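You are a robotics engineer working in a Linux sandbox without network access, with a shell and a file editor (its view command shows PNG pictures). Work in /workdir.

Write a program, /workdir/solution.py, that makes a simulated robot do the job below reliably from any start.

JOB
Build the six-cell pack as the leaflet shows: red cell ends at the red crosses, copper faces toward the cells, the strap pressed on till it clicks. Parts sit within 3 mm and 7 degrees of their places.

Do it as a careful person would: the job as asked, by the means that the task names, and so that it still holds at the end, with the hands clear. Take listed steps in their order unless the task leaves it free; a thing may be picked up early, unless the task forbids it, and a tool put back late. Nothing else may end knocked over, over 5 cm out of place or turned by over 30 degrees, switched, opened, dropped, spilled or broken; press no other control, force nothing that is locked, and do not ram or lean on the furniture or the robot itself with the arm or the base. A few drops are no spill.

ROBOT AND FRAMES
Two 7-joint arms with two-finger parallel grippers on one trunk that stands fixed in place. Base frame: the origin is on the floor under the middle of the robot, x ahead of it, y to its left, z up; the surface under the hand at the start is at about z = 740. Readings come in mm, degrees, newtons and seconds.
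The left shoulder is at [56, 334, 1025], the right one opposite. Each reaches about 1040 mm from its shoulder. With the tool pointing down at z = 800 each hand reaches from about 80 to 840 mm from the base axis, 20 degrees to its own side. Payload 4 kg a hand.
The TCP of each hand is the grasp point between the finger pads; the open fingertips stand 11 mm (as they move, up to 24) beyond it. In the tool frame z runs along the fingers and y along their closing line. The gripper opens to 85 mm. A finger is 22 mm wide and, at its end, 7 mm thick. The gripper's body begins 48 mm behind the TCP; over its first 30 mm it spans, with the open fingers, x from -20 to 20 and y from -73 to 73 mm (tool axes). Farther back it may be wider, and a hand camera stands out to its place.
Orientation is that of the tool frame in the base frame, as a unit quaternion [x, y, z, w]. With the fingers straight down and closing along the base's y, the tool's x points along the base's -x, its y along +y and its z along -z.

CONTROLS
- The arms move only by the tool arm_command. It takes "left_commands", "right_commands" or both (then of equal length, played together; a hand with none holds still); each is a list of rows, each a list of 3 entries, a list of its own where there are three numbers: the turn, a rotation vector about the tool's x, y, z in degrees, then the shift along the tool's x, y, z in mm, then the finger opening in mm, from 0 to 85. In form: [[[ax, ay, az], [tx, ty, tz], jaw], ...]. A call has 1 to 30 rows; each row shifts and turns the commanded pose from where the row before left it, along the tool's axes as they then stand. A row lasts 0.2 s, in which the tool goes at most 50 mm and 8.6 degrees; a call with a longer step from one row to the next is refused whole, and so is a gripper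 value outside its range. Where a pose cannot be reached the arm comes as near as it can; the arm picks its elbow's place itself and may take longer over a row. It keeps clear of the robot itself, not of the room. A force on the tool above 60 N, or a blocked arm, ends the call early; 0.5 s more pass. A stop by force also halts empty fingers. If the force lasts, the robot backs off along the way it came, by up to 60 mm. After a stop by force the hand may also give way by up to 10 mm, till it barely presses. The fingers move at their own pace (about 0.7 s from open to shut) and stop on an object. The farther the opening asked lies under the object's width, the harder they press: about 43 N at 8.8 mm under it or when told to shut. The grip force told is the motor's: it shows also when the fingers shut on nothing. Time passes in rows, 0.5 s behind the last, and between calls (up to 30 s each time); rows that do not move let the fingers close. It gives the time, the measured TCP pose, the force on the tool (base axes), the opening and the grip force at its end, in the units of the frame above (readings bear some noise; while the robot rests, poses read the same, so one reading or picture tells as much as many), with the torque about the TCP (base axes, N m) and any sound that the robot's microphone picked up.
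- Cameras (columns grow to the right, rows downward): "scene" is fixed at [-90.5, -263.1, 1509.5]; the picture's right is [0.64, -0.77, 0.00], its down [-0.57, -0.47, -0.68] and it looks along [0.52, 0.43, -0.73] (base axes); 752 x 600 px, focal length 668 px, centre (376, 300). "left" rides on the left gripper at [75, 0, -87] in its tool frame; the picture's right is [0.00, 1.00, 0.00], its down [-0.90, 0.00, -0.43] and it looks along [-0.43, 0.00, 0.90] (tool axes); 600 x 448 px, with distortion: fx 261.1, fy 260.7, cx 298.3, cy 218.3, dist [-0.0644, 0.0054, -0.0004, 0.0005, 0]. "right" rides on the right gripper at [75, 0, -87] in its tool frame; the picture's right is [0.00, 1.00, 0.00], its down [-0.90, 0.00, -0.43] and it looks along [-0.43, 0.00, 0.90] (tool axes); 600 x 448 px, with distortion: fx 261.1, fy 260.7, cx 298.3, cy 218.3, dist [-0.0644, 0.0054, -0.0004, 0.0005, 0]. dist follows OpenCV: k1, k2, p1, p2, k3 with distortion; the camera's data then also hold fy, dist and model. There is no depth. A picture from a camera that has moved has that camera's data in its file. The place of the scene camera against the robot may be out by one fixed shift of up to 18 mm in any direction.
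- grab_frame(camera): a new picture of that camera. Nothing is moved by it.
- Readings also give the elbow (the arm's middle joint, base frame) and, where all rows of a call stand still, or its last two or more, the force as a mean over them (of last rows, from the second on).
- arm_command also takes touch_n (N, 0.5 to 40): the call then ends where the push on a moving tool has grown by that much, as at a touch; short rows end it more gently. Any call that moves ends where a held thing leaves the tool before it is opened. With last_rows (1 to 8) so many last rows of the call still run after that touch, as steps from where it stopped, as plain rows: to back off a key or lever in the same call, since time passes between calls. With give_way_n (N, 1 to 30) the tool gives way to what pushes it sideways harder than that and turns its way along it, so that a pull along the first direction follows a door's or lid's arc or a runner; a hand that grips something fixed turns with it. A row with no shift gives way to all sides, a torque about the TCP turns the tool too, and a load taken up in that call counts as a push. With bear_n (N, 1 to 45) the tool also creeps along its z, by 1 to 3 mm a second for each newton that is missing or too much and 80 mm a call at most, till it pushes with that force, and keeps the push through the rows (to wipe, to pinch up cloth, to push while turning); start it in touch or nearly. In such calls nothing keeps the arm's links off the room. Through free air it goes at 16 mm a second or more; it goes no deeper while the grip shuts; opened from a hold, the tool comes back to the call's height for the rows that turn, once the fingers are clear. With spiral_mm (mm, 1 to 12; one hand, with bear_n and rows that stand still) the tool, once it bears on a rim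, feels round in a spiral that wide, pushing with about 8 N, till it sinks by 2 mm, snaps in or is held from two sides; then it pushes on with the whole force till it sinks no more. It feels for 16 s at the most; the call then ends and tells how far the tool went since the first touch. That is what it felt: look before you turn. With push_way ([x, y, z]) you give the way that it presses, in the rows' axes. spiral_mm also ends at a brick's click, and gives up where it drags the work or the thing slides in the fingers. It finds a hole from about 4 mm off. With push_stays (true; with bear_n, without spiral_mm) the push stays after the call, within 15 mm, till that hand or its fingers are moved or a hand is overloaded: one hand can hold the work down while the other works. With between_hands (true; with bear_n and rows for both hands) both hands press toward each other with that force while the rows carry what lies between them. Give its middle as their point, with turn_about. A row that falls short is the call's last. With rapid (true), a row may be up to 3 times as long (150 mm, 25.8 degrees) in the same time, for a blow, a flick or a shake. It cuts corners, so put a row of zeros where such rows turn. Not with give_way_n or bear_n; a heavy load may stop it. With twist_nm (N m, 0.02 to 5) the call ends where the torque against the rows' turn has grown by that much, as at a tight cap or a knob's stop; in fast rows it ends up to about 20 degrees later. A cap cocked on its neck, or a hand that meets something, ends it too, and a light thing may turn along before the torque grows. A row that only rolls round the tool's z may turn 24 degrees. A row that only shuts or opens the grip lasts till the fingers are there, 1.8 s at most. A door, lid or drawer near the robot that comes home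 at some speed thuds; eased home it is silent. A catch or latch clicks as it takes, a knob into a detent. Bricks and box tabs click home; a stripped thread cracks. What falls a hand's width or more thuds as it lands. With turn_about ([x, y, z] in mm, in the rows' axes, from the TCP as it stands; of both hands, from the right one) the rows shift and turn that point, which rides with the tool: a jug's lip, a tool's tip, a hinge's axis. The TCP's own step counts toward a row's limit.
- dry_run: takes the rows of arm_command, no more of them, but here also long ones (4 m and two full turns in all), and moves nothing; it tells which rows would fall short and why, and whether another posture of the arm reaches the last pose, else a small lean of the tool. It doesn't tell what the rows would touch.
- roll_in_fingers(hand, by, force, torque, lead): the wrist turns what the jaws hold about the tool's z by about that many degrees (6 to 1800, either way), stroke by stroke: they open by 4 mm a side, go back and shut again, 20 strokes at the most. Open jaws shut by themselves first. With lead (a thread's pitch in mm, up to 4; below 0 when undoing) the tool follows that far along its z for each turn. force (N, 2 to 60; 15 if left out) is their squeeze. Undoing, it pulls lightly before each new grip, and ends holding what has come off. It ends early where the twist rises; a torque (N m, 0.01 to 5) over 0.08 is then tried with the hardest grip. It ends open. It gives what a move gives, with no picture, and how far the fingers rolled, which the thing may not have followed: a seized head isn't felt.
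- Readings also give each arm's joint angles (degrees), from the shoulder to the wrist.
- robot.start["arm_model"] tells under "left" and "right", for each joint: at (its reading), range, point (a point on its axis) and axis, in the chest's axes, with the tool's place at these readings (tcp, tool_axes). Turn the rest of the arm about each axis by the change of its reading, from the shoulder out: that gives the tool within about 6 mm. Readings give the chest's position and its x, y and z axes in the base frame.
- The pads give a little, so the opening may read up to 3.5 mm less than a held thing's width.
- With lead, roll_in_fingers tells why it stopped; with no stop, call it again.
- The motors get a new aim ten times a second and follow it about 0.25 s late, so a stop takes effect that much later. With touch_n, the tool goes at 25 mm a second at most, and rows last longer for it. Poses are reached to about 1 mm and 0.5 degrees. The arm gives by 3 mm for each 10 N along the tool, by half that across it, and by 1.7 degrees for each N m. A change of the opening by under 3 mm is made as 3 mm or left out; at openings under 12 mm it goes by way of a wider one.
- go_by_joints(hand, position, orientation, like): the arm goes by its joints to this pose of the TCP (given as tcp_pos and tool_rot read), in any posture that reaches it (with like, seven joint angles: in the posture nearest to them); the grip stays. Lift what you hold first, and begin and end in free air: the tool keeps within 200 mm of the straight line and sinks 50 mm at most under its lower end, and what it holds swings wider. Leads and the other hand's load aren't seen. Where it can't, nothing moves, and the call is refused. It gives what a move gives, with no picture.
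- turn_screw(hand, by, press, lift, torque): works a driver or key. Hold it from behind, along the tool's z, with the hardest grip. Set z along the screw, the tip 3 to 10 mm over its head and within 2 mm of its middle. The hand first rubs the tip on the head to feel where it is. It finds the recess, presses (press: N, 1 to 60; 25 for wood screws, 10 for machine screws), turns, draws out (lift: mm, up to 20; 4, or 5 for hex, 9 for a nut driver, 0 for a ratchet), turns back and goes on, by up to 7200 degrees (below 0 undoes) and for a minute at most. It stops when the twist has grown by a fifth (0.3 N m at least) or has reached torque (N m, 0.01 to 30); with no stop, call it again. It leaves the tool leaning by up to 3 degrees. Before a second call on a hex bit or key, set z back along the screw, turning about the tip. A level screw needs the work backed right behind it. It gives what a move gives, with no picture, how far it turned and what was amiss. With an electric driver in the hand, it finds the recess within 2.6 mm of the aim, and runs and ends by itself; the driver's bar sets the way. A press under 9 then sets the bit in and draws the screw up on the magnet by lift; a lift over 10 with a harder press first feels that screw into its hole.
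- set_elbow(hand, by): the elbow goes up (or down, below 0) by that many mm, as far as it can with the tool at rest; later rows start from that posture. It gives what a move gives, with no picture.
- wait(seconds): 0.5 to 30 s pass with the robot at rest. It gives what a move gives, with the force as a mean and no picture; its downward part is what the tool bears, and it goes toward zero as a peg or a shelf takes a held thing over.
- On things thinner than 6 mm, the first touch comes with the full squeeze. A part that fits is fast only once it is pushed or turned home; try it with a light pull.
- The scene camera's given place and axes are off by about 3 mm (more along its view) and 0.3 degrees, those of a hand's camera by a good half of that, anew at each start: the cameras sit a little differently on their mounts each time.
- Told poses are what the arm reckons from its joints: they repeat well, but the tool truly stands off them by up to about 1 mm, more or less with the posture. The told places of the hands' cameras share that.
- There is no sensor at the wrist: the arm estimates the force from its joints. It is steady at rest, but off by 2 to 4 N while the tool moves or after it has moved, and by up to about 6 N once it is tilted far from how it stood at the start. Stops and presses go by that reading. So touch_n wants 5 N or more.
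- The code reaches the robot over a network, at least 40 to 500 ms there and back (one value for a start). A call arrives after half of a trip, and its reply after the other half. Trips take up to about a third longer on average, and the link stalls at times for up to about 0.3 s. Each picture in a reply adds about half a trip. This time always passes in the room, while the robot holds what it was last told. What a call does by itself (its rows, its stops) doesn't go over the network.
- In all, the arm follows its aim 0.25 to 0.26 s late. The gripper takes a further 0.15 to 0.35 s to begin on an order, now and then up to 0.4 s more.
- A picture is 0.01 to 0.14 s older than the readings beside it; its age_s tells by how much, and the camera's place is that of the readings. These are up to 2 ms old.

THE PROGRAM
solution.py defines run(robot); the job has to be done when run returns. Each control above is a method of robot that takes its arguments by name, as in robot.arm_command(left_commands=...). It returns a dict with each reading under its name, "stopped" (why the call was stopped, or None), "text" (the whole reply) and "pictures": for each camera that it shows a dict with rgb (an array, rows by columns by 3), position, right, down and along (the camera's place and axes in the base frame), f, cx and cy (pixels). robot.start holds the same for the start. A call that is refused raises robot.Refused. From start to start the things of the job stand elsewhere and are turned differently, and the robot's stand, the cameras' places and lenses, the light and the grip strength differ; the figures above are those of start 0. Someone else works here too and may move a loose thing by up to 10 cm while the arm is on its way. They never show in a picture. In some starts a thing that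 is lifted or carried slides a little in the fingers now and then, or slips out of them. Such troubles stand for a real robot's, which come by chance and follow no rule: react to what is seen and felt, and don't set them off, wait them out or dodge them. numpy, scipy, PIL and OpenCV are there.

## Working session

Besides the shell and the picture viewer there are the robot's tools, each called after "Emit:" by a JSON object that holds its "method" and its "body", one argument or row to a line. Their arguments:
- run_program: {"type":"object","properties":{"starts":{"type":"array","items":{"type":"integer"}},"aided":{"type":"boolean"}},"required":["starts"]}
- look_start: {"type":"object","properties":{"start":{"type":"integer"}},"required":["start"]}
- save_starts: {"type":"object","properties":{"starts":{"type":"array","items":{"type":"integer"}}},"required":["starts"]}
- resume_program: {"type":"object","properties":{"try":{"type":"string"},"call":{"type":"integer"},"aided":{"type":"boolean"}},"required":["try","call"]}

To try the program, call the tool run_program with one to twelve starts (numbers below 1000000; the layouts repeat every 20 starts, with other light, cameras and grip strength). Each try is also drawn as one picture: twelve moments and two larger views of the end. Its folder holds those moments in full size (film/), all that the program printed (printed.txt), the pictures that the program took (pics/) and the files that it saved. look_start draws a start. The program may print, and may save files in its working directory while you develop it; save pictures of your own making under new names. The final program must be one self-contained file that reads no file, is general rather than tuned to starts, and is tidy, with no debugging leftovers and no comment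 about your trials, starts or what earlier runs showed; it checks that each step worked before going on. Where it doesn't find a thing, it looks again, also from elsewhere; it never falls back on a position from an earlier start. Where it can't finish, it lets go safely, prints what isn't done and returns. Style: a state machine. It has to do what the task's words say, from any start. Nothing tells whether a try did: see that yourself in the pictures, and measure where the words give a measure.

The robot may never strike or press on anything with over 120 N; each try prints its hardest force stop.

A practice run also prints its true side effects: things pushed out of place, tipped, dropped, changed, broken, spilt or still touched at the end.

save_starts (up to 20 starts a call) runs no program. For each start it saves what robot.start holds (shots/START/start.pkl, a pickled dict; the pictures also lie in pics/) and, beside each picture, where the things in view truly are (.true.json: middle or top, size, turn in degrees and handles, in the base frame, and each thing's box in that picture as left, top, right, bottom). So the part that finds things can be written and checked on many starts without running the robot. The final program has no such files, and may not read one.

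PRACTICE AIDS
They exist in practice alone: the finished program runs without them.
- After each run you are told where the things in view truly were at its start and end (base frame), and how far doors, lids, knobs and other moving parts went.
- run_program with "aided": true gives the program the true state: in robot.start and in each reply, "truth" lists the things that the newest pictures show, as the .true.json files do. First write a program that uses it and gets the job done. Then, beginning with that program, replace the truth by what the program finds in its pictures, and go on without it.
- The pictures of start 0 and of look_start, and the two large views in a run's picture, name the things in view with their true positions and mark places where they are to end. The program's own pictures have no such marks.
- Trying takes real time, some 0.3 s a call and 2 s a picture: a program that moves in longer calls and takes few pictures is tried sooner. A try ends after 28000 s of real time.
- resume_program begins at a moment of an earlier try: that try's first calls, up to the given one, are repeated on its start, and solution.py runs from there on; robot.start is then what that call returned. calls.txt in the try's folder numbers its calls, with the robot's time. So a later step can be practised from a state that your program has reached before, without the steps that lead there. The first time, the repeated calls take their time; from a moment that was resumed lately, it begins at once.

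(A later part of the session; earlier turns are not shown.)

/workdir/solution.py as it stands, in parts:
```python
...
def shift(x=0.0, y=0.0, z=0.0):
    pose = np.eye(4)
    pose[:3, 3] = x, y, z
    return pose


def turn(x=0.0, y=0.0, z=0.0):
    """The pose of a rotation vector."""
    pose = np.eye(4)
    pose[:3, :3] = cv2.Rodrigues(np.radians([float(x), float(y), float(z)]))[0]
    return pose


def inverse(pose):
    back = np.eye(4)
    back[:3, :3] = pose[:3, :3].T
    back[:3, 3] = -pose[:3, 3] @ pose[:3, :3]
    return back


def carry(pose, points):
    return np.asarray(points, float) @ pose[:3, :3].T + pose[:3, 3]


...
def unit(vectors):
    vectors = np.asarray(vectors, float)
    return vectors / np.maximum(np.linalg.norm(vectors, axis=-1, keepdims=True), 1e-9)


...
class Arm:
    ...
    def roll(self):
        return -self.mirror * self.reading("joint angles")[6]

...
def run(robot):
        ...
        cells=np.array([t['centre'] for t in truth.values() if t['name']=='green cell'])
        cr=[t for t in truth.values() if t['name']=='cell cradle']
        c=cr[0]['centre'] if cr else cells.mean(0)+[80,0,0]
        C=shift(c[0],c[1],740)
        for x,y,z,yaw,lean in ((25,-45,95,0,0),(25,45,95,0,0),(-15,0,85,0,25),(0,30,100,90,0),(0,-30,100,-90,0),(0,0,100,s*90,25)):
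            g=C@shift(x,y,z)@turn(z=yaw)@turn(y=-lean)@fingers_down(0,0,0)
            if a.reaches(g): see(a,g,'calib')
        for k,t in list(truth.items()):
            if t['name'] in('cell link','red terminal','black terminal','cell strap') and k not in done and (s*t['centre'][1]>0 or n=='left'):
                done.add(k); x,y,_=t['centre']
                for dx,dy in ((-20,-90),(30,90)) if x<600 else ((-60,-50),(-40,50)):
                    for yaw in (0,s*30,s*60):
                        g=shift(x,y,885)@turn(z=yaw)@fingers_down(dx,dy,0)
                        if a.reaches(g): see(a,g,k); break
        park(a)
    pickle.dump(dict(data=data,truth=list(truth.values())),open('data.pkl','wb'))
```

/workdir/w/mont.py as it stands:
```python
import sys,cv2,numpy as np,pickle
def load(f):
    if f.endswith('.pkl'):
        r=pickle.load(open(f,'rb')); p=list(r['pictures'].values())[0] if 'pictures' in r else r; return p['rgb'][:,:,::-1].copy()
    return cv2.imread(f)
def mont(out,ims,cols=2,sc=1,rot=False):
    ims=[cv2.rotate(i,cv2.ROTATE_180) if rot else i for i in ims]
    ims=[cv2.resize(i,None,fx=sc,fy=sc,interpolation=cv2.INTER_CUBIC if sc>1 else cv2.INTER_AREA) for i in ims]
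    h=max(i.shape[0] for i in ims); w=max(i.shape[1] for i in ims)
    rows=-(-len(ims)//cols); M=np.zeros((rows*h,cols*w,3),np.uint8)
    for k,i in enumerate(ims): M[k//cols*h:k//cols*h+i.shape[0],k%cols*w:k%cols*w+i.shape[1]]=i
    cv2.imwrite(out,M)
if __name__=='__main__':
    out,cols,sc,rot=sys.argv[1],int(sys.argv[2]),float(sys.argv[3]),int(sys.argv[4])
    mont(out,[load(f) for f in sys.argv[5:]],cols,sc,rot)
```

```bash
cd /workdir/src; cat > b_shapes.py <<'EOF'
# ---------------------------------------------------------------- shapes

class Solid:
    """A convex body, given by its corners."""

    def __init__(self, corners):
        self.corners = np.array(corners, float)
        planes = np.unique(np.round(ConvexHull(self.corners).equations, 4) + 0.0, axis=0)
        self.normals, self.offsets = planes[:, :3], planes[:, 3]

    def distance(self, points):
        """Negative inside; outside, never more than the true distance."""
        return (points @ self.normals.T + self.offsets).max(axis=1)

    def hides(self, points, eye):
        near = points @ self.normals.T + self.offsets
        slope = (self.normals @ eye + self.offsets) - near
        share = -near / np.where(np.abs(slope) < 1e-9, 1e-9, slope)
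        enters = np.where(slope < 0, share, 0.0).max(axis=1)
        leaves = np.where(slope < 0, 1.0, share).min(axis=1)
        return np.maximum(enters, 0.0) < np.minimum(leaves, 1.0)

    def skin(self, spacing):
        """Points all over the surface."""
        low, high = self.corners.min(axis=0), self.corners.max(axis=0)
        axes = [np.linspace(a, b, 1 + math.ceil((b - a) / spacing)) for a, b in zip(low, high)]
        grid = np.stack(np.meshgrid(*axes), axis=-1).reshape(-1, 3)
        depth = self.distance(grid)
        return grid[(depth < 0.4) & (depth > -0.6 * spacing)]


def block(xs, ys, zs):
    return Solid(list(itertools.product(xs, ys, zs)))


def sides(polygon):
    return zip(polygon, np.roll(polygon, -1, axis=0))


def circle(radius, count):
    angles = (np.arange(count) + 0.5) * 2 * math.pi / count
    return radius * np.c_[np.cos(angles), np.sin(angles)]


def rectangle(x0, x1, y0, y1):
    return np.array([[x0, y0], [x1, y0], [x1, y1], [x0, y1]], float)


class Shape:
    """Solids, and sample points on those edges that can show in a picture.

    An outline edge shows where it lies on the silhouette; a mark's edge lies in a surface and
    has a fixed outward direction. Each sample names the colour on its inner side.
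    """

    ROUNDING = 0.5

    def __init__(self, colour, spacing=2.0):
        self.colour, self.spacing = colour, spacing
        self.solids, self.samples = [], []

    def edge(self, a, b, colour, radius=0.0, outward=(0, 0, 0), normal=(0, 0, 0)):
        length = np.linalg.norm(b - a)
        count = max(1, round((length - 2.0) / self.spacing))
        for along in length / 2 + (np.arange(count) - (count - 1) / 2) * self.spacing:
            self.samples.append((a + unit(b - a) * along, unit(b - a), radius, outward, normal, colour))

    def prism(self, polygon, z0, z1, colour=None, outline=True):
        self.solids.append(Solid([(*corner, z) for corner in polygon for z in (z0, z1)]))
        if outline:
            colour, r = colour or self.colour, self.ROUNDING
            inner = polygon - r * np.sign(polygon - polygon.mean(axis=0))
            for a, b in sides(inner):
                for start, end in (((*a, z0 + r), (*b, z0 + r)), ((*a, z1 - r), (*b, z1 - r)),
                                   ((*a, z0 + r), (*a, z1 - r))):
                    self.edge(np.array(start), np.array(end), colour, r)

    def rod(self, frame, radius, z0, z1, colour=None, rounding=1.0):
        """A cylinder about the frame's z axis; it has an outline if it has a colour."""
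        self.solids.append(Solid(carry(frame, [(*p, z) for p in circle(radius, 16) for z in (z0, z1)])))
        if colour:
            self.edge(*carry(frame, [(0, 0, z0), (0, 0, z1)]), colour, radius)
            for z in (z0 + rounding, z1 - rounding):
                for a, b in sides(carry(frame, [(*p, z) for p in circle(radius - 0.8 * rounding, 20)])):
                    self.edge(a, b, colour, rounding)

    def mark(self, polygon, z, colour, hole=False):
        """A patch on a surface that faces up; its corners run counter-clockwise."""
        for a, b in sides(np.c_[polygon, np.full(len(polygon), z)]):
            outward = np.cross(unit(b - a), (0, 0, -1 if hole else 1))
            self.edge(a, b, colour, 0.0, outward, (0, 0, 1))

    def finish(self):
        self.points, self.tangents, self.radii, self.outward, self.normals, self.colours = (
            np.array(column) for column in zip(*self.samples))
        self.corners = np.vstack([solid.corners for solid in self.solids])
        self.centre = (self.corners.min(axis=0) + self.corners.max(axis=0)) / 2
        self.skin = np.vstack([solid.skin(2.5) for solid in self.solids])
        return self

    def hides(self, pose, points, eye):
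        back = inverse(pose)
        points, eye = carry(back, points), carry(back, eye)
        return np.any([solid.hides(points, eye) for solid in self.solids], axis=0)


# Links and terminals: x along the part, y toward the copper, z up from the foot.
HALF_THICK, BODY_HEIGHT, TAB_TOP = 4.5, 24.0, 36.0
CELL_RADIUS, CELL_HALF = 11.5, 21.5
STRAP_THICK, RIB_HALF, RIB_TOP = 5.0, 26.0, 19.0
# Cradle: y along the row of bays, the red square at -x, +y; z up from the table.
PITCH, FLOOR, RIM, SLOT_X, POST_Y, POST_SHOULDER = 26.8, 5.0, 14.0, 28.9, 92.0, 28.0
BAY_Y = [(2.5 - bay) * PITCH for bay in range(6)]
CROSS_SIDE = [-1, 1, -1, 1, -1, 1]


def contact_shape(colour, half, tab, pads, ring):
    shape = Shape(colour)
    shape.prism(rectangle(-half, half, -HALF_THICK, HALF_THICK), 0.0, BODY_HEIGHT)
    shape.prism(rectangle(-tab, tab, -HALF_THICK, HALF_THICK), BODY_HEIGHT - 2.0, TAB_TOP)
    for x in pads:
        shape.prism(rectangle(x - 5, x + 5, HALF_THICK - 1, HALF_THICK + 2), 7.0, 17.0, outline=False)
    if ring:
        shape.rod(np.eye(4), 3.8, TAB_TOP, TAB_TOP + 2)
    return shape.finish()


def cell_shape():
    """The cell lies along x, its red end toward +x."""
    shape = Shape("cell")
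    shape.rod(turn(y=90), CELL_RADIUS, -20.7, 20.7, "cell")
    shape.rod(turn(y=90), 4.0, -CELL_HALF, CELL_HALF)
    return shape.finish()


def strap_shape():
    shape = Shape("blue", spacing=2.5)
    end = [(102, -6), (102, 6), (97, 11), (-97, 11)]
    shape.prism(np.array(end + [(-x, -y) for x, y in end], float), 0.0, STRAP_THICK)
    shape.prism(rectangle(-RIB_HALF, RIB_HALF, -4, 4), STRAP_THICK - 2.0, RIB_TOP)
    return shape.finish()


def cradle_shape():
    shape = Shape("grey", spacing=2.5)
    end = 3 * PITCH + 1.3
    shape.prism(rectangle(-37, 37, -102, 102), 0.0, FLOOR)
    for side in (-1, 1):
        shape.prism(rectangle(*sorted((side * 34.4, side * 37)), -end, end), FLOOR - 2, RIM)
        shape.prism(rectangle(*sorted((side * 22.5, side * 23.7)), -end, end), FLOOR, FLOOR + 3, outline=False)
        shape.rod(shift(y=side * POST_Y), 6.0, FLOOR, POST_SHOULDER)
        shape.rod(shift(y=side * POST_Y), 3.0, POST_SHOULDER, 38.0)
        shape.mark(rectangle(-34.5, -16.5, side * 93 - 7, side * 93 + 7), FLOOR, "red" if side > 0 else "black")
    for wall in range(7):
        y = (3 - wall) * PITCH
        shape.prism(rectangle(-24, 24, y - 1.3, y + 1.3), FLOOR, RIM + 2, outline=False)
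        for side in (-1, 1):
            if wall in (0, 6) or (wall % 2 == 0) == (side > 0):
                shape.prism(rectangle(*sorted((side * 24, side * 35)), y - 1.3, y + 1.3), FLOOR, RIM,
                            outline=False)
    arm = [(6, -1.2), (6, 1.2), (1.2, 1.2)]
    cross = np.vstack([carry(turn(z=90 * k), np.c_[arm, np.zeros(3)])[:, :2] for k in range(4)])
    for y, side in zip(BAY_Y, CROSS_SIDE):
        shape.mark(cross + (13 * side, y), FLOOR, "cross")
        shape.mark(rectangle(-1.2, 1.2, -6, 6) + (-13 * side, y), FLOOR, "minus")
    return shape.finish()


SHAPES = {
    "cell": cell_shape(),
    "link": contact_shape("yellow", 25.0, 10.0, (-PITCH / 2, PITCH / 2), ring=False),
    "red terminal": contact_shape("red", 11.5, 7.0, (0.0,), ring=True),
    "black terminal": contact_shape("black", 11.5, 7.0, (0.0,), ring=True),
    "strap": strap_shape(),
    "cradle": cradle_shape(),
}
CONTACTS = ("link", "red terminal", "black terminal")


@dataclass(eq=False)
class Part:
    kind: str
    pose: np.ndarray

    @property
    def shape(self):
        return SHAPES[self.kind]

    @property
    def centre(self):
        return carry(self.pose, self.shape.centre)


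# ---------------------------------------------------------------- the hand

OPEN = 85.0


def fingertip(width):
    """How far the fingertips stand beyond the TCP at this opening."""
    return 11.0 + 0.93 * (math.sqrt(57.15 ** 2 - (width / 2 - 4.9) ** 2) - 43.0)


def finger_solids(width):
    """Both fingers with their linkages, the two pads first, and the palm; in tool axes."""
    gap, tip = width / 2, fingertip(width)
    knuckle = (57.0 + 0.12 * width, -62.0 - 0.26 * width)

    def bar(a, b, radius):
        return [np.add(end, offset) for end in (a, b) for offset in circle(radius, 4) * 1.3]

    pieces = [(11.0, [(gap, tip), (gap + 7, tip), (gap + 9, tip - 37), (gap, tip - 37)]),
              (14.0, [(gap, tip - 36), (gap + 9, tip - 34), (gap + 31, tip - 41), (gap + 31, tip - 53),
                      (gap, tip - 53)]),
              (19.5, bar((13, -77), (gap + 8, tip - 45), 7.0)),
              (14.0, bar((gap + 25, tip - 48), knuckle, 7.5) + [(30, -90), (gap + 8, tip - 50)])]
    solids = [Solid([(x, side * y, z) for y, z in outline for x in (-half, half)])
              for half, outline in pieces for side in (-1, 1)]
    return solids + [block((-20, 20), (-32, 32), (-92, -46))]


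WRIST_SOLIDS = [block((-39, 39), (-39, 39), (-260, -92)), block((-56, -30), (-16, 16), (-119, -81)),
                block((38, 99), (-17, 17), (-125, -81)), block((30, 82), (-48, 48), (-168, -137)),
                block((-62, 62), (-62, 62), (-370, -255))]


EOF
cat > c_view.py <<'EOF'
# ---------------------------------------------------------------- pictures

def ramp(values, zero, one):
    return np.clip((values - zero) / (one - zero), 0.0, 1.0)


def pick(image, pixels):
    """Interpolated values of an image at an array of (column, row) places."""
    flat = pixels.reshape(-1, 2).astype(np.float32)
    padded = np.vstack([flat, np.zeros((-len(flat) % 512 or 512, 2), np.float32)]).reshape(-1, 512, 2)
    values = cv2.remap(image, padded, None, cv2.INTER_LINEAR).reshape(-1, *image.shape[2:])
    return values[:len(flat)].reshape(pixels.shape[:-1] + image.shape[2:])


class Camera:
    """What has been learnt about a hand's camera: its mounting error and its colour cast."""

    WOOD = np.array([1.0, 0.89, 0.70])

    def __init__(self):
        self.correction = np.eye(4)
        self.casts = []

    def balance(self, rgb):
        """The picture with the table's wood at its standard hue, and the wood's brightness in it."""
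        top = rgb[:rgb.shape[0] // 2:3, ::3].reshape(-1, 3) + 0.5
        green, blue = top[:, 1] / top[:, 0], top[:, 2] / top[:, 0]
        wood = top[(np.abs(green - 0.89) < 0.09) & (np.abs(blue - 0.7) < 0.12) & (top[:, 0] > 50)]
        level = 160.0
        if len(wood) > 300:
            level = np.median(wood[:, 0])
            unclipped = wood[wood[:, 0] < 245]
            if len(self.casts) < 8 and len(unclipped) > 300:
                self.casts.append(np.median(unclipped / unclipped[:, :1], axis=0))
        cast = np.median(self.casts, axis=0) if self.casts else self.WOOD
        return rgb * (self.WOOD / cast).astype(np.float32), level


class View:
    """An undistorted picture with its camera's place and soft masks of the parts' colours."""

    BORDER = 24

    def __init__(self, camera, picture, tool, width):
        self.camera, self.tool, self.width = camera, tool, width
        self.told = shift(*picture["position"])
        axes = np.array([picture["right"], picture["down"], picture["along"]], float).T
        self.told[:3, :3] = Rotation.from_matrix(axes).as_matrix()
        lens = np.array([[picture["f"], 0, picture["cx"]], [0, picture.get("fy", picture["f"]), picture["cy"]],
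                         [0, 0, 1]], float)
        self.lens = lens + [[0, 0, self.BORDER], [0, 0, self.BORDER], [0, 0, 0]]
        rows, columns = picture["rgb"].shape[:2]
        self.size = (columns + 2 * self.BORDER, rows + 2 * self.BORDER)
        u, v = cv2.initUndistortRectifyMap(lens, np.array(picture.get("dist", np.zeros(5)), float), None,
                                           self.lens, self.size, cv2.CV_32FC1)
        rgb, self.level = camera.balance(picture["rgb"].astype(np.float32))
        self.rgb = cv2.remap(rgb, u, v, cv2.INTER_CUBIC, borderMode=cv2.BORDER_REPLICATE)
        self.framed = (u > 1) & (v > 1) & (u < columns - 2) & (v < rows - 2)
        self.masks = {}
        self.mask_hand()

    @property
    def pose(self):
        return self.told @ self.camera.correction

    @property
    def eye(self):
        return self.pose[:3, 3]

    def project(self, points):
        local = carry(inverse(self.pose), points)
        return (local @ self.lens.T)[..., :2] / np.maximum(local[..., 2:], 5.0)

    def silhouette(self, solids, pose):
        image = np.zeros(self.size[::-1], np.uint8)
        for solid in solids:
            fill_hull(image, self.project(carry(pose, solid.corners)))
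        return image

    def mask_hand(self):
        """Sets the mask of the pixels that show the room: inside the frame and not the hand."""
        hand = self.silhouette(finger_solids(self.width), self.tool)
        near = cv2.dilate(hand, np.ones((19, 19), np.uint8)) > 0
        hand = cv2.dilate(hand, np.ones((3, 3), np.uint8)) > 0
        hand |= near & ndimage.binary_dilation(self.mask("black") > 0.5) & self.beside_hand(hand)
        self.clear = (self.framed & ~hand).astype(np.float32)

    def beside_hand(self, hand):
        """Pixels where the hand's true outline may reach: all but those at the fingertips."""
        tips = self.project(carry(self.tool, [(0, 0, fingertip(self.width) - 22.0)]))[0]
        return (np.arange(self.size[1]) > tips[1])[:, None] | (self.width > OPEN - 5)

    def mask(self, colour):
        if colour not in self.masks:
            self.masks[colour] = self.classify(colour).astype(np.float32)
        return self.masks[colour]

    def classify(self, colour):
        if colour == "cell":
            return np.maximum(self.mask("green"), self.mask("red"))
        if colour == "plain":
            return np.maximum(self.mask("wood"), self.mask("grey"))
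        red, green, blue = cv2.split(np.maximum(cv2.GaussianBlur(self.rgb, (0, 0), 0.7), 0.0))
        value = np.maximum(np.maximum(red, green), blue) + 4.0
        bright = value / self.level
        warm, golden = (red - green) / value, (green - blue) / value
        if colour == "yellow":
            return ramp(golden, 0.30, 0.42) * ramp(warm, 0.40, 0.32) * ramp(warm, -0.02, 0.04)
        if colour == "copper":
            return ramp(warm, 0.33, 0.41) * ramp(golden, 0.12, 0.19) * ramp(bright, 0.25, 0.4)
        if colour == "red":
            return ramp(warm - golden, 0.17, 0.33) * ramp(golden, 0.22, 0.14) * ramp(bright, 0.15, 0.25)
        if colour == "cross":
            return ramp(warm - golden, 0.03, 0.3)
        if colour == "green":
            return ramp(-warm, 0.08, 0.24) * ramp(golden, 0.0, 0.1)
        if colour == "blue":
            return ramp((blue - red) / value, 0.06, 0.26) * ramp(-golden, 0.0, 0.1) * ramp(bright, 0.15, 0.25)
        if colour == "black":
            return ramp(bright, 0.62, 0.36) * ramp(np.abs(warm) + np.abs(golden), 0.36, 0.24)
        if colour == "minus":
            return ramp(cv2.GaussianBlur(value, (0, 0), 5.0) / value, 1.0, 1.6)
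        if colour == "grey":
            return ramp(np.abs(warm) + np.abs(golden), 0.22, 0.14) * ramp(bright, 0.38, 0.55)
        if colour == "board":
            return self.mask("wood") * ramp(warm, 0.16, 0.22)
        return (ramp(warm + golden, 0.13, 0.2) * ramp(warm, -0.02, 0.03) * ramp(warm, 0.42, 0.35)
                * ramp(golden, 0.05, 0.1) * ramp(golden, 0.38, 0.31) * ramp(bright, 0.25, 0.38))

    def onto_plane(self, image, z, corner, cell, size):
        """The image laid on a level grid: row i, column j lies at corner + cell * (i, j)."""
        grid = np.array([[0, cell, corner[0]], [cell, 0, corner[1]], [0, 0, z], [0, 0, 1]], float)
        homography = self.lens @ (inverse(self.pose) @ grid)[:3]
        return cv2.warpPerspective(image, homography, size[::-1], flags=cv2.INTER_LINEAR | cv2.WARP_INVERSE_MAP)


def fill_hull(image, pixels):
    hull = cv2.convexHull(np.round(np.clip(pixels, -4000, 4000) * 16).astype(np.int32))
    cv2.fillConvexPoly(image, hull, 1, cv2.LINE_8, 4)


EOF
cd ..; cat > build.sh <<'EOF'
cd /workdir; cat src/[a-z]_*.py > w/S.py; cp w/S.py solution.py; for f in "$@"; do cat $f >> solution.py; done
EOF
sh build.sh; cd w; cat > ds.py <<'EOF'
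import pickle,glob,numpy as np,cv2
from S import *
from mont import mont
RUNS={int(f.split('start')[1].split('/')[0]):f for f in sorted(glob.glob('/workdir/runs/00[78]*/data.pkl'))}
def load(s):
    d=pickle.load(open(RUNS[s],'rb')); cams={'left':Camera(),'right':Camera()}; V=[]
    for v in d['data']:
        w=View(cams[v['hand']],v['pic'],v['pose'],v['w']); w.tag=v['tag']; w.hand=v['hand']; V.append(w)
    return V,d['truth'],cams
def bgr(v): return np.clip(v.rgb[:,:,::-1],0,255).astype(np.uint8)
COL={'wood':(150,190,210),'board':(60,90,130),'grey':(220,220,220),'yellow':(0,230,255),'copper':(0,120,255),'red':(0,0,220),'green':(0,170,0),'blue':(255,80,0),'black':(0,0,0)}
def classes(v):
    im=np.full(v.rgb.shape,(255,0,255),np.float32)
    for c,k in COL.items():
        m=(v.mask(c)>.5)[...,None]; im=im*(1-m)+m*np.array(k)
    im[v.clear<.5]=im[v.clear<.5]*.4+(100,60,0)
    return im.astype(np.uint8)
EOF
python3 -c "
from ds import *
ims=[]
for s,i in ((8,20),(12,20),(2,1),(13,2),(6,0),(18,21)):
    V,T,c=load(s); S=[v for v in V if v.tag=='survey']; v=S[i if i<12 else i-13]; ims+=[bgr(v)[:380],classes(v)[:380]]
mont('m.png',ims,4,.75,1)
"
```

```text
(no output)
```

View /workdir/w/m.png

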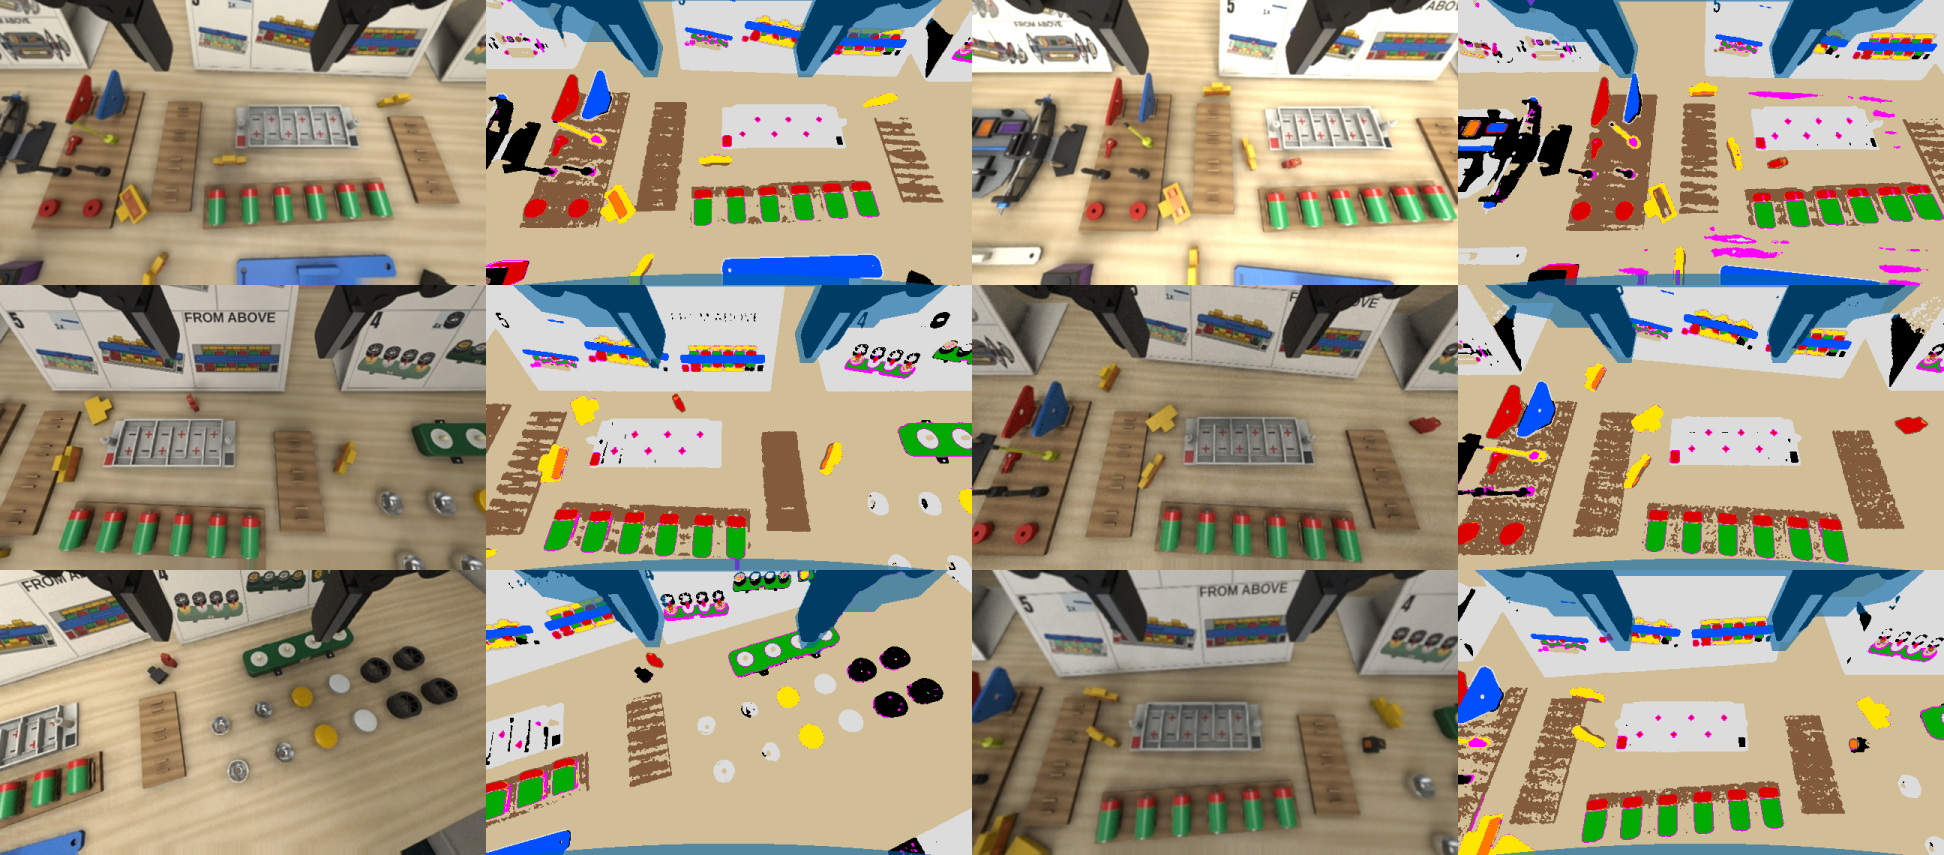

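```bash
cd /workdir && cat build.sh && cat src/a_geom.py src/b_shapes.py
```

```text
cd /workdir; cat src/[a-z]_*.py > w/S.py; cp w/S.py solution.py; for f in "$@"; do cat $f >> solution.py; done
"""Builds the six-cell pack: cells, links, terminals, strap.

Lengths are in mm, angles in degrees, poses are 4 x 4 matrices in the base frame.
"""
import itertools
import math
from dataclasses import dataclass

import cv2
import numpy as np
from scipy import ndimage
from scipy.optimize import least_squares
from scipy.spatial import ConvexHull, cKDTree
from scipy.spatial.transform import Rotation

TABLE_Z = 740.0
BOARD_HEIGHT = 8.0
BENCH = (170.0, 790.0, -500.0, 500.0)      # x and y range in which parts are looked for


# ---------------------------------------------------------------- poses

def shift(x=0.0, y=0.0, z=0.0):
    pose = np.eye(4)
    pose[:3, 3] = x, y, z
    return pose


def turn(x=0.0, y=0.0, z=0.0):
    """The pose of a rotation vector."""
    pose = np.eye(4)
    pose[:3, :3] = cv2.Rodrigues(np.radians([float(x), float(y), float(z)]))[0]
    return pose


def inverse(pose):
    back = np.eye(4)
    back[:3, :3] = pose[:3, :3].T
    back[:3, 3] = -pose[:3, 3] @ pose[:3, :3]
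    return back


def carry(pose, points):
    return np.asarray(points, float) @ pose[:3, :3].T + pose[:3, 3]


def rotation_vector(pose):
    return np.degrees(Rotation.from_matrix(pose[:3, :3]).as_rotvec())


def nudge(step):
    """The pose of a shift (first three numbers) and a turn (last three)."""
    return shift(*step[:3]) @ turn(*step[3:])


def heading(vector):
    return math.degrees(math.atan2(vector[1], vector[0]))


def wrap(angle):
    return (angle + 180.0) % 360.0 - 180.0


def unit(vectors):
    vectors = np.asarray(vectors, float)
    return vectors / np.maximum(np.linalg.norm(vectors, axis=-1, keepdims=True), 1e-9)


def angle_between(a, b):
    return math.degrees(math.acos(np.clip(np.dot(a, b), -1.0, 1.0)))


def fingers_down(x, y, z, yaw=0.0):
    """A tool pose; at yaw 0 the jaws close along y and the camera is on the robot's side."""
    return shift(x, y, z) @ turn(z=yaw) @ np.diag([-1.0, 1.0, -1.0, 1.0])


def at_height(pose, z):
    return shift(z=z - pose[2, 3]) @ pose


# ---------------------------------------------------------------- shapes

class Solid:
    """A convex body, given by its corners."""

    def __init__(self, corners):
        self.corners = np.array(corners, float)
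        planes = np.unique(np.round(ConvexHull(self.corners).equations, 4) + 0.0, axis=0)
        self.normals, self.offsets = planes[:, :3], planes[:, 3]

    def distance(self, points):
        """Negative inside; outside, never more than the true distance."""
        return (points @ self.normals.T + self.offsets).max(axis=1)

    def hides(self, points, eye):
        near = points @ self.normals.T + self.offsets
        slope = (self.normals @ eye + self.offsets) - near
        share = -near / np.where(np.abs(slope) < 1e-9, 1e-9, slope)
        enters = np.where(slope < 0, share, 0.0).max(axis=1)
        leaves = np.where(slope < 0, 1.0, share).min(axis=1)
        return np.maximum(enters, 0.0) < np.minimum(leaves, 1.0)

    def skin(self, spacing):
        """Points all over the surface."""
        low, high = self.corners.min(axis=0), self.corners.max(axis=0)
        axes = [np.linspace(a, b, 1 + math.ceil((b - a) / spacing)) for a, b in zip(low, high)]
        grid = np.stack(np.meshgrid(*axes), axis=-1).reshape(-1, 3)
        depth = self.distance(grid)
        return grid[(depth < 0.4) & (depth > -0.6 * spacing)]


def block(xs, ys, zs):
    return Solid(list(itertools.product(xs, ys, zs)))


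def sides(polygon):
    return zip(polygon, np.roll(polygon, -1, axis=0))


def circle(radius, count):
    angles = (np.arange(count) + 0.5) * 2 * math.pi / count
    return radius * np.c_[np.cos(angles), np.sin(angles)]


def rectangle(x0, x1, y0, y1):
    return np.array([[x0, y0], [x1, y0], [x1, y1], [x0, y1]], float)


class Shape:
    """Solids, and sample points on those edges that can show in a picture.

    An outline edge shows where it lies on the silhouette; a mark's edge lies in a surface and
    has a fixed outward direction. Each sample names the colour on its inner side.
    """

    ROUNDING = 0.5

    def __init__(self, colour, spacing=2.0):
        self.colour, self.spacing = colour, spacing
        self.solids, self.samples = [], []

    def edge(self, a, b, colour, radius=0.0, outward=(0, 0, 0), normal=(0, 0, 0)):
        length = np.linalg.norm(b - a)
        count = max(1, round((length - 2.0) / self.spacing))
        for along in length / 2 + (np.arange(count) - (count - 1) / 2) * self.spacing:
            self.samples.append((a + unit(b - a) * along, unit(b - a), radius, outward, normal, colour))

    def prism(self, polygon, z0, z1, colour=None, outline=True):
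        self.solids.append(Solid([(*corner, z) for corner in polygon for z in (z0, z1)]))
        if outline:
            colour, r = colour or self.colour, self.ROUNDING
            inner = polygon - r * np.sign(polygon - polygon.mean(axis=0))
            for a, b in sides(inner):
                for start, end in (((*a, z0 + r), (*b, z0 + r)), ((*a, z1 - r), (*b, z1 - r)),
                                   ((*a, z0 + r), (*a, z1 - r))):
                    self.edge(np.array(start), np.array(end), colour, r)

    def rod(self, frame, radius, z0, z1, colour=None, rounding=1.0):
        """A cylinder about the frame's z axis; it has an outline if it has a colour."""
        self.solids.append(Solid(carry(frame, [(*p, z) for p in circle(radius, 16) for z in (z0, z1)])))
        if colour:
            self.edge(*carry(frame, [(0, 0, z0), (0, 0, z1)]), colour, radius)
            for z in (z0 + rounding, z1 - rounding):
                for a, b in sides(carry(frame, [(*p, z) for p in circle(radius - 0.8 * rounding, 20)])):
                    self.edge(a, b, colour, rounding)

    def mark(self, polygon, z, colour, hole=False):
        """A patch on a surface that faces up; its corners run counter-clockwise."""
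        for a, b in sides(np.c_[polygon, np.full(len(polygon), z)]):
            outward = np.cross(unit(b - a), (0, 0, -1 if hole else 1))
            self.edge(a, b, colour, 0.0, outward, (0, 0, 1))

    def finish(self):
        self.points, self.tangents, self.radii, self.outward, self.normals, self.colours = (
            np.array(column) for column in zip(*self.samples))
        self.corners = np.vstack([solid.corners for solid in self.solids])
        self.centre = (self.corners.min(axis=0) + self.corners.max(axis=0)) / 2
        self.skin = np.vstack([solid.skin(2.5) for solid in self.solids])
        return self

    def hides(self, pose, points, eye):
        back = inverse(pose)
        points, eye = carry(back, points), carry(back, eye)
        return np.any([solid.hides(points, eye) for solid in self.solids], axis=0)


# Links and terminals: x along the part, y toward the copper, z up from the foot.
HALF_THICK, BODY_HEIGHT, TAB_TOP = 4.5, 24.0, 36.0
CELL_RADIUS, CELL_HALF = 11.5, 21.5
STRAP_THICK, RIB_HALF, RIB_TOP = 5.0, 26.0, 19.0
# Cradle: y along the row of bays, the red square at -x, +y; z up from the table.
PITCH, FLOOR, RIM, SLOT_X, POST_Y, POST_SHOULDER = 26.8, 5.0, 14.0, 28.9, 92.0, 28.0
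BAY_Y = [(2.5 - bay) * PITCH for bay in range(6)]
CROSS_SIDE = [-1, 1, -1, 1, -1, 1]


def contact_shape(colour, half, tab, pads, ring):
    shape = Shape(colour)
    shape.prism(rectangle(-half, half, -HALF_THICK, HALF_THICK), 0.0, BODY_HEIGHT)
    shape.prism(rectangle(-tab, tab, -HALF_THICK, HALF_THICK), BODY_HEIGHT - 2.0, TAB_TOP)
    for x in pads:
        shape.prism(rectangle(x - 5, x + 5, HALF_THICK - 1, HALF_THICK + 2), 7.0, 17.0, outline=False)
    if ring:
        shape.rod(np.eye(4), 3.8, TAB_TOP, TAB_TOP + 2)
    return shape.finish()


def cell_shape():
    """The cell lies along x, its red end toward +x."""
    shape = Shape("cell")
    shape.rod(turn(y=90), CELL_RADIUS, -20.7, 20.7, "cell")
    shape.rod(turn(y=90), 4.0, -CELL_HALF, CELL_HALF)
    return shape.finish()


def strap_shape():
    shape = Shape("blue", spacing=2.5)
    end = [(102, -6), (102, 6), (97, 11), (-97, 11)]
    shape.prism(np.array(end + [(-x, -y) for x, y in end], float), 0.0, STRAP_THICK)
    shape.prism(rectangle(-RIB_HALF, RIB_HALF, -4, 4), STRAP_THICK - 2.0, RIB_TOP)
    return shape.finish()


def cradle_shape():
    shape = Shape("grey", spacing=2.5)
    end = 3 * PITCH + 1.3
    shape.prism(rectangle(-37, 37, -102, 102), 0.0, FLOOR)
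    for side in (-1, 1):
        shape.prism(rectangle(*sorted((side * 34.4, side * 37)), -end, end), FLOOR - 2, RIM)
        shape.prism(rectangle(*sorted((side * 22.5, side * 23.7)), -end, end), FLOOR, FLOOR + 3, outline=False)
        shape.rod(shift(y=side * POST_Y), 6.0, FLOOR, POST_SHOULDER)
        shape.rod(shift(y=side * POST_Y), 3.0, POST_SHOULDER, 38.0)
        shape.mark(rectangle(-34.5, -16.5, side * 93 - 7, side * 93 + 7), FLOOR, "red" if side > 0 else "black")
    for wall in range(7):
        y = (3 - wall) * PITCH
        shape.prism(rectangle(-24, 24, y - 1.3, y + 1.3), FLOOR, RIM + 2, outline=False)
        for side in (-1, 1):
            if wall in (0, 6) or (wall % 2 == 0) == (side > 0):
                shape.prism(rectangle(*sorted((side * 24, side * 35)), y - 1.3, y + 1.3), FLOOR, RIM,
                            outline=False)
    arm = [(6, -1.2), (6, 1.2), (1.2, 1.2)]
    cross = np.vstack([carry(turn(z=90 * k), np.c_[arm, np.zeros(3)])[:, :2] for k in range(4)])
    for y, side in zip(BAY_Y, CROSS_SIDE):
        shape.mark(cross + (13 * side, y), FLOOR, "cross")
        shape.mark(rectangle(-1.2, 1.2, -6, 6) + (-13 * side, y), FLOOR, "minus")
    return shape.finish()


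SHAPES = {
    "cell": cell_shape(),
    "link": contact_shape("yellow", 25.0, 10.0, (-PITCH / 2, PITCH / 2), ring=False),
    "red terminal": contact_shape("red", 11.5, 7.0, (0.0,), ring=True),
    "black terminal": contact_shape("black", 11.5, 7.0, (0.0,), ring=True),
    "strap": strap_shape(),
    "cradle": cradle_shape(),
}
CONTACTS = ("link", "red terminal", "black terminal")


@dataclass(eq=False)
class Part:
    kind: str
    pose: np.ndarray

    @property
    def shape(self):
        return SHAPES[self.kind]

    @property
    def centre(self):
        return carry(self.pose, self.shape.centre)


# ---------------------------------------------------------------- the hand

OPEN = 85.0


def fingertip(width):
    """How far the fingertips stand beyond the TCP at this opening."""
    return 11.0 + 0.93 * (math.sqrt(57.15 ** 2 - (width / 2 - 4.9) ** 2) - 43.0)


def finger_solids(width):
    """Both fingers with their linkages, the two pads first, and the palm; in tool axes."""
    gap, tip = width / 2, fingertip(width)
    knuckle = (57.0 + 0.12 * width, -62.0 - 0.26 * width)

    def bar(a, b, radius):
        return [np.add(end, offset) for end in (a, b) for offset in circle(radius, 4) * 1.3]

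    pieces = [(11.0, [(gap, tip), (gap + 7, tip), (gap + 9, tip - 37), (gap, tip - 37)]),
              (14.0, [(gap, tip - 36), (gap + 9, tip - 34), (gap + 31, tip - 41), (gap + 31, tip - 53),
                      (gap, tip - 53)]),
              (19.5, bar((13, -77), (gap + 8, tip - 45), 7.0)),
              (14.0, bar((gap + 25, tip - 48), knuckle, 7.5) + [(30, -90), (gap + 8, tip - 50)])]
    solids = [Solid([(x, side * y, z) for y, z in outline for x in (-half, half)])
              for half, outline in pieces for side in (-1, 1)]
    return solids + [block((-20, 20), (-32, 32), (-92, -46))]


WRIST_SOLIDS = [block((-39, 39), (-39, 39), (-260, -92)), block((-56, -30), (-16, 16), (-119, -81)),
                block((38, 99), (-17, 17), (-125, -81)), block((30, 82), (-48, 48), (-168, -137)),
                block((-62, 62), (-62, 62), (-370, -255))]
```

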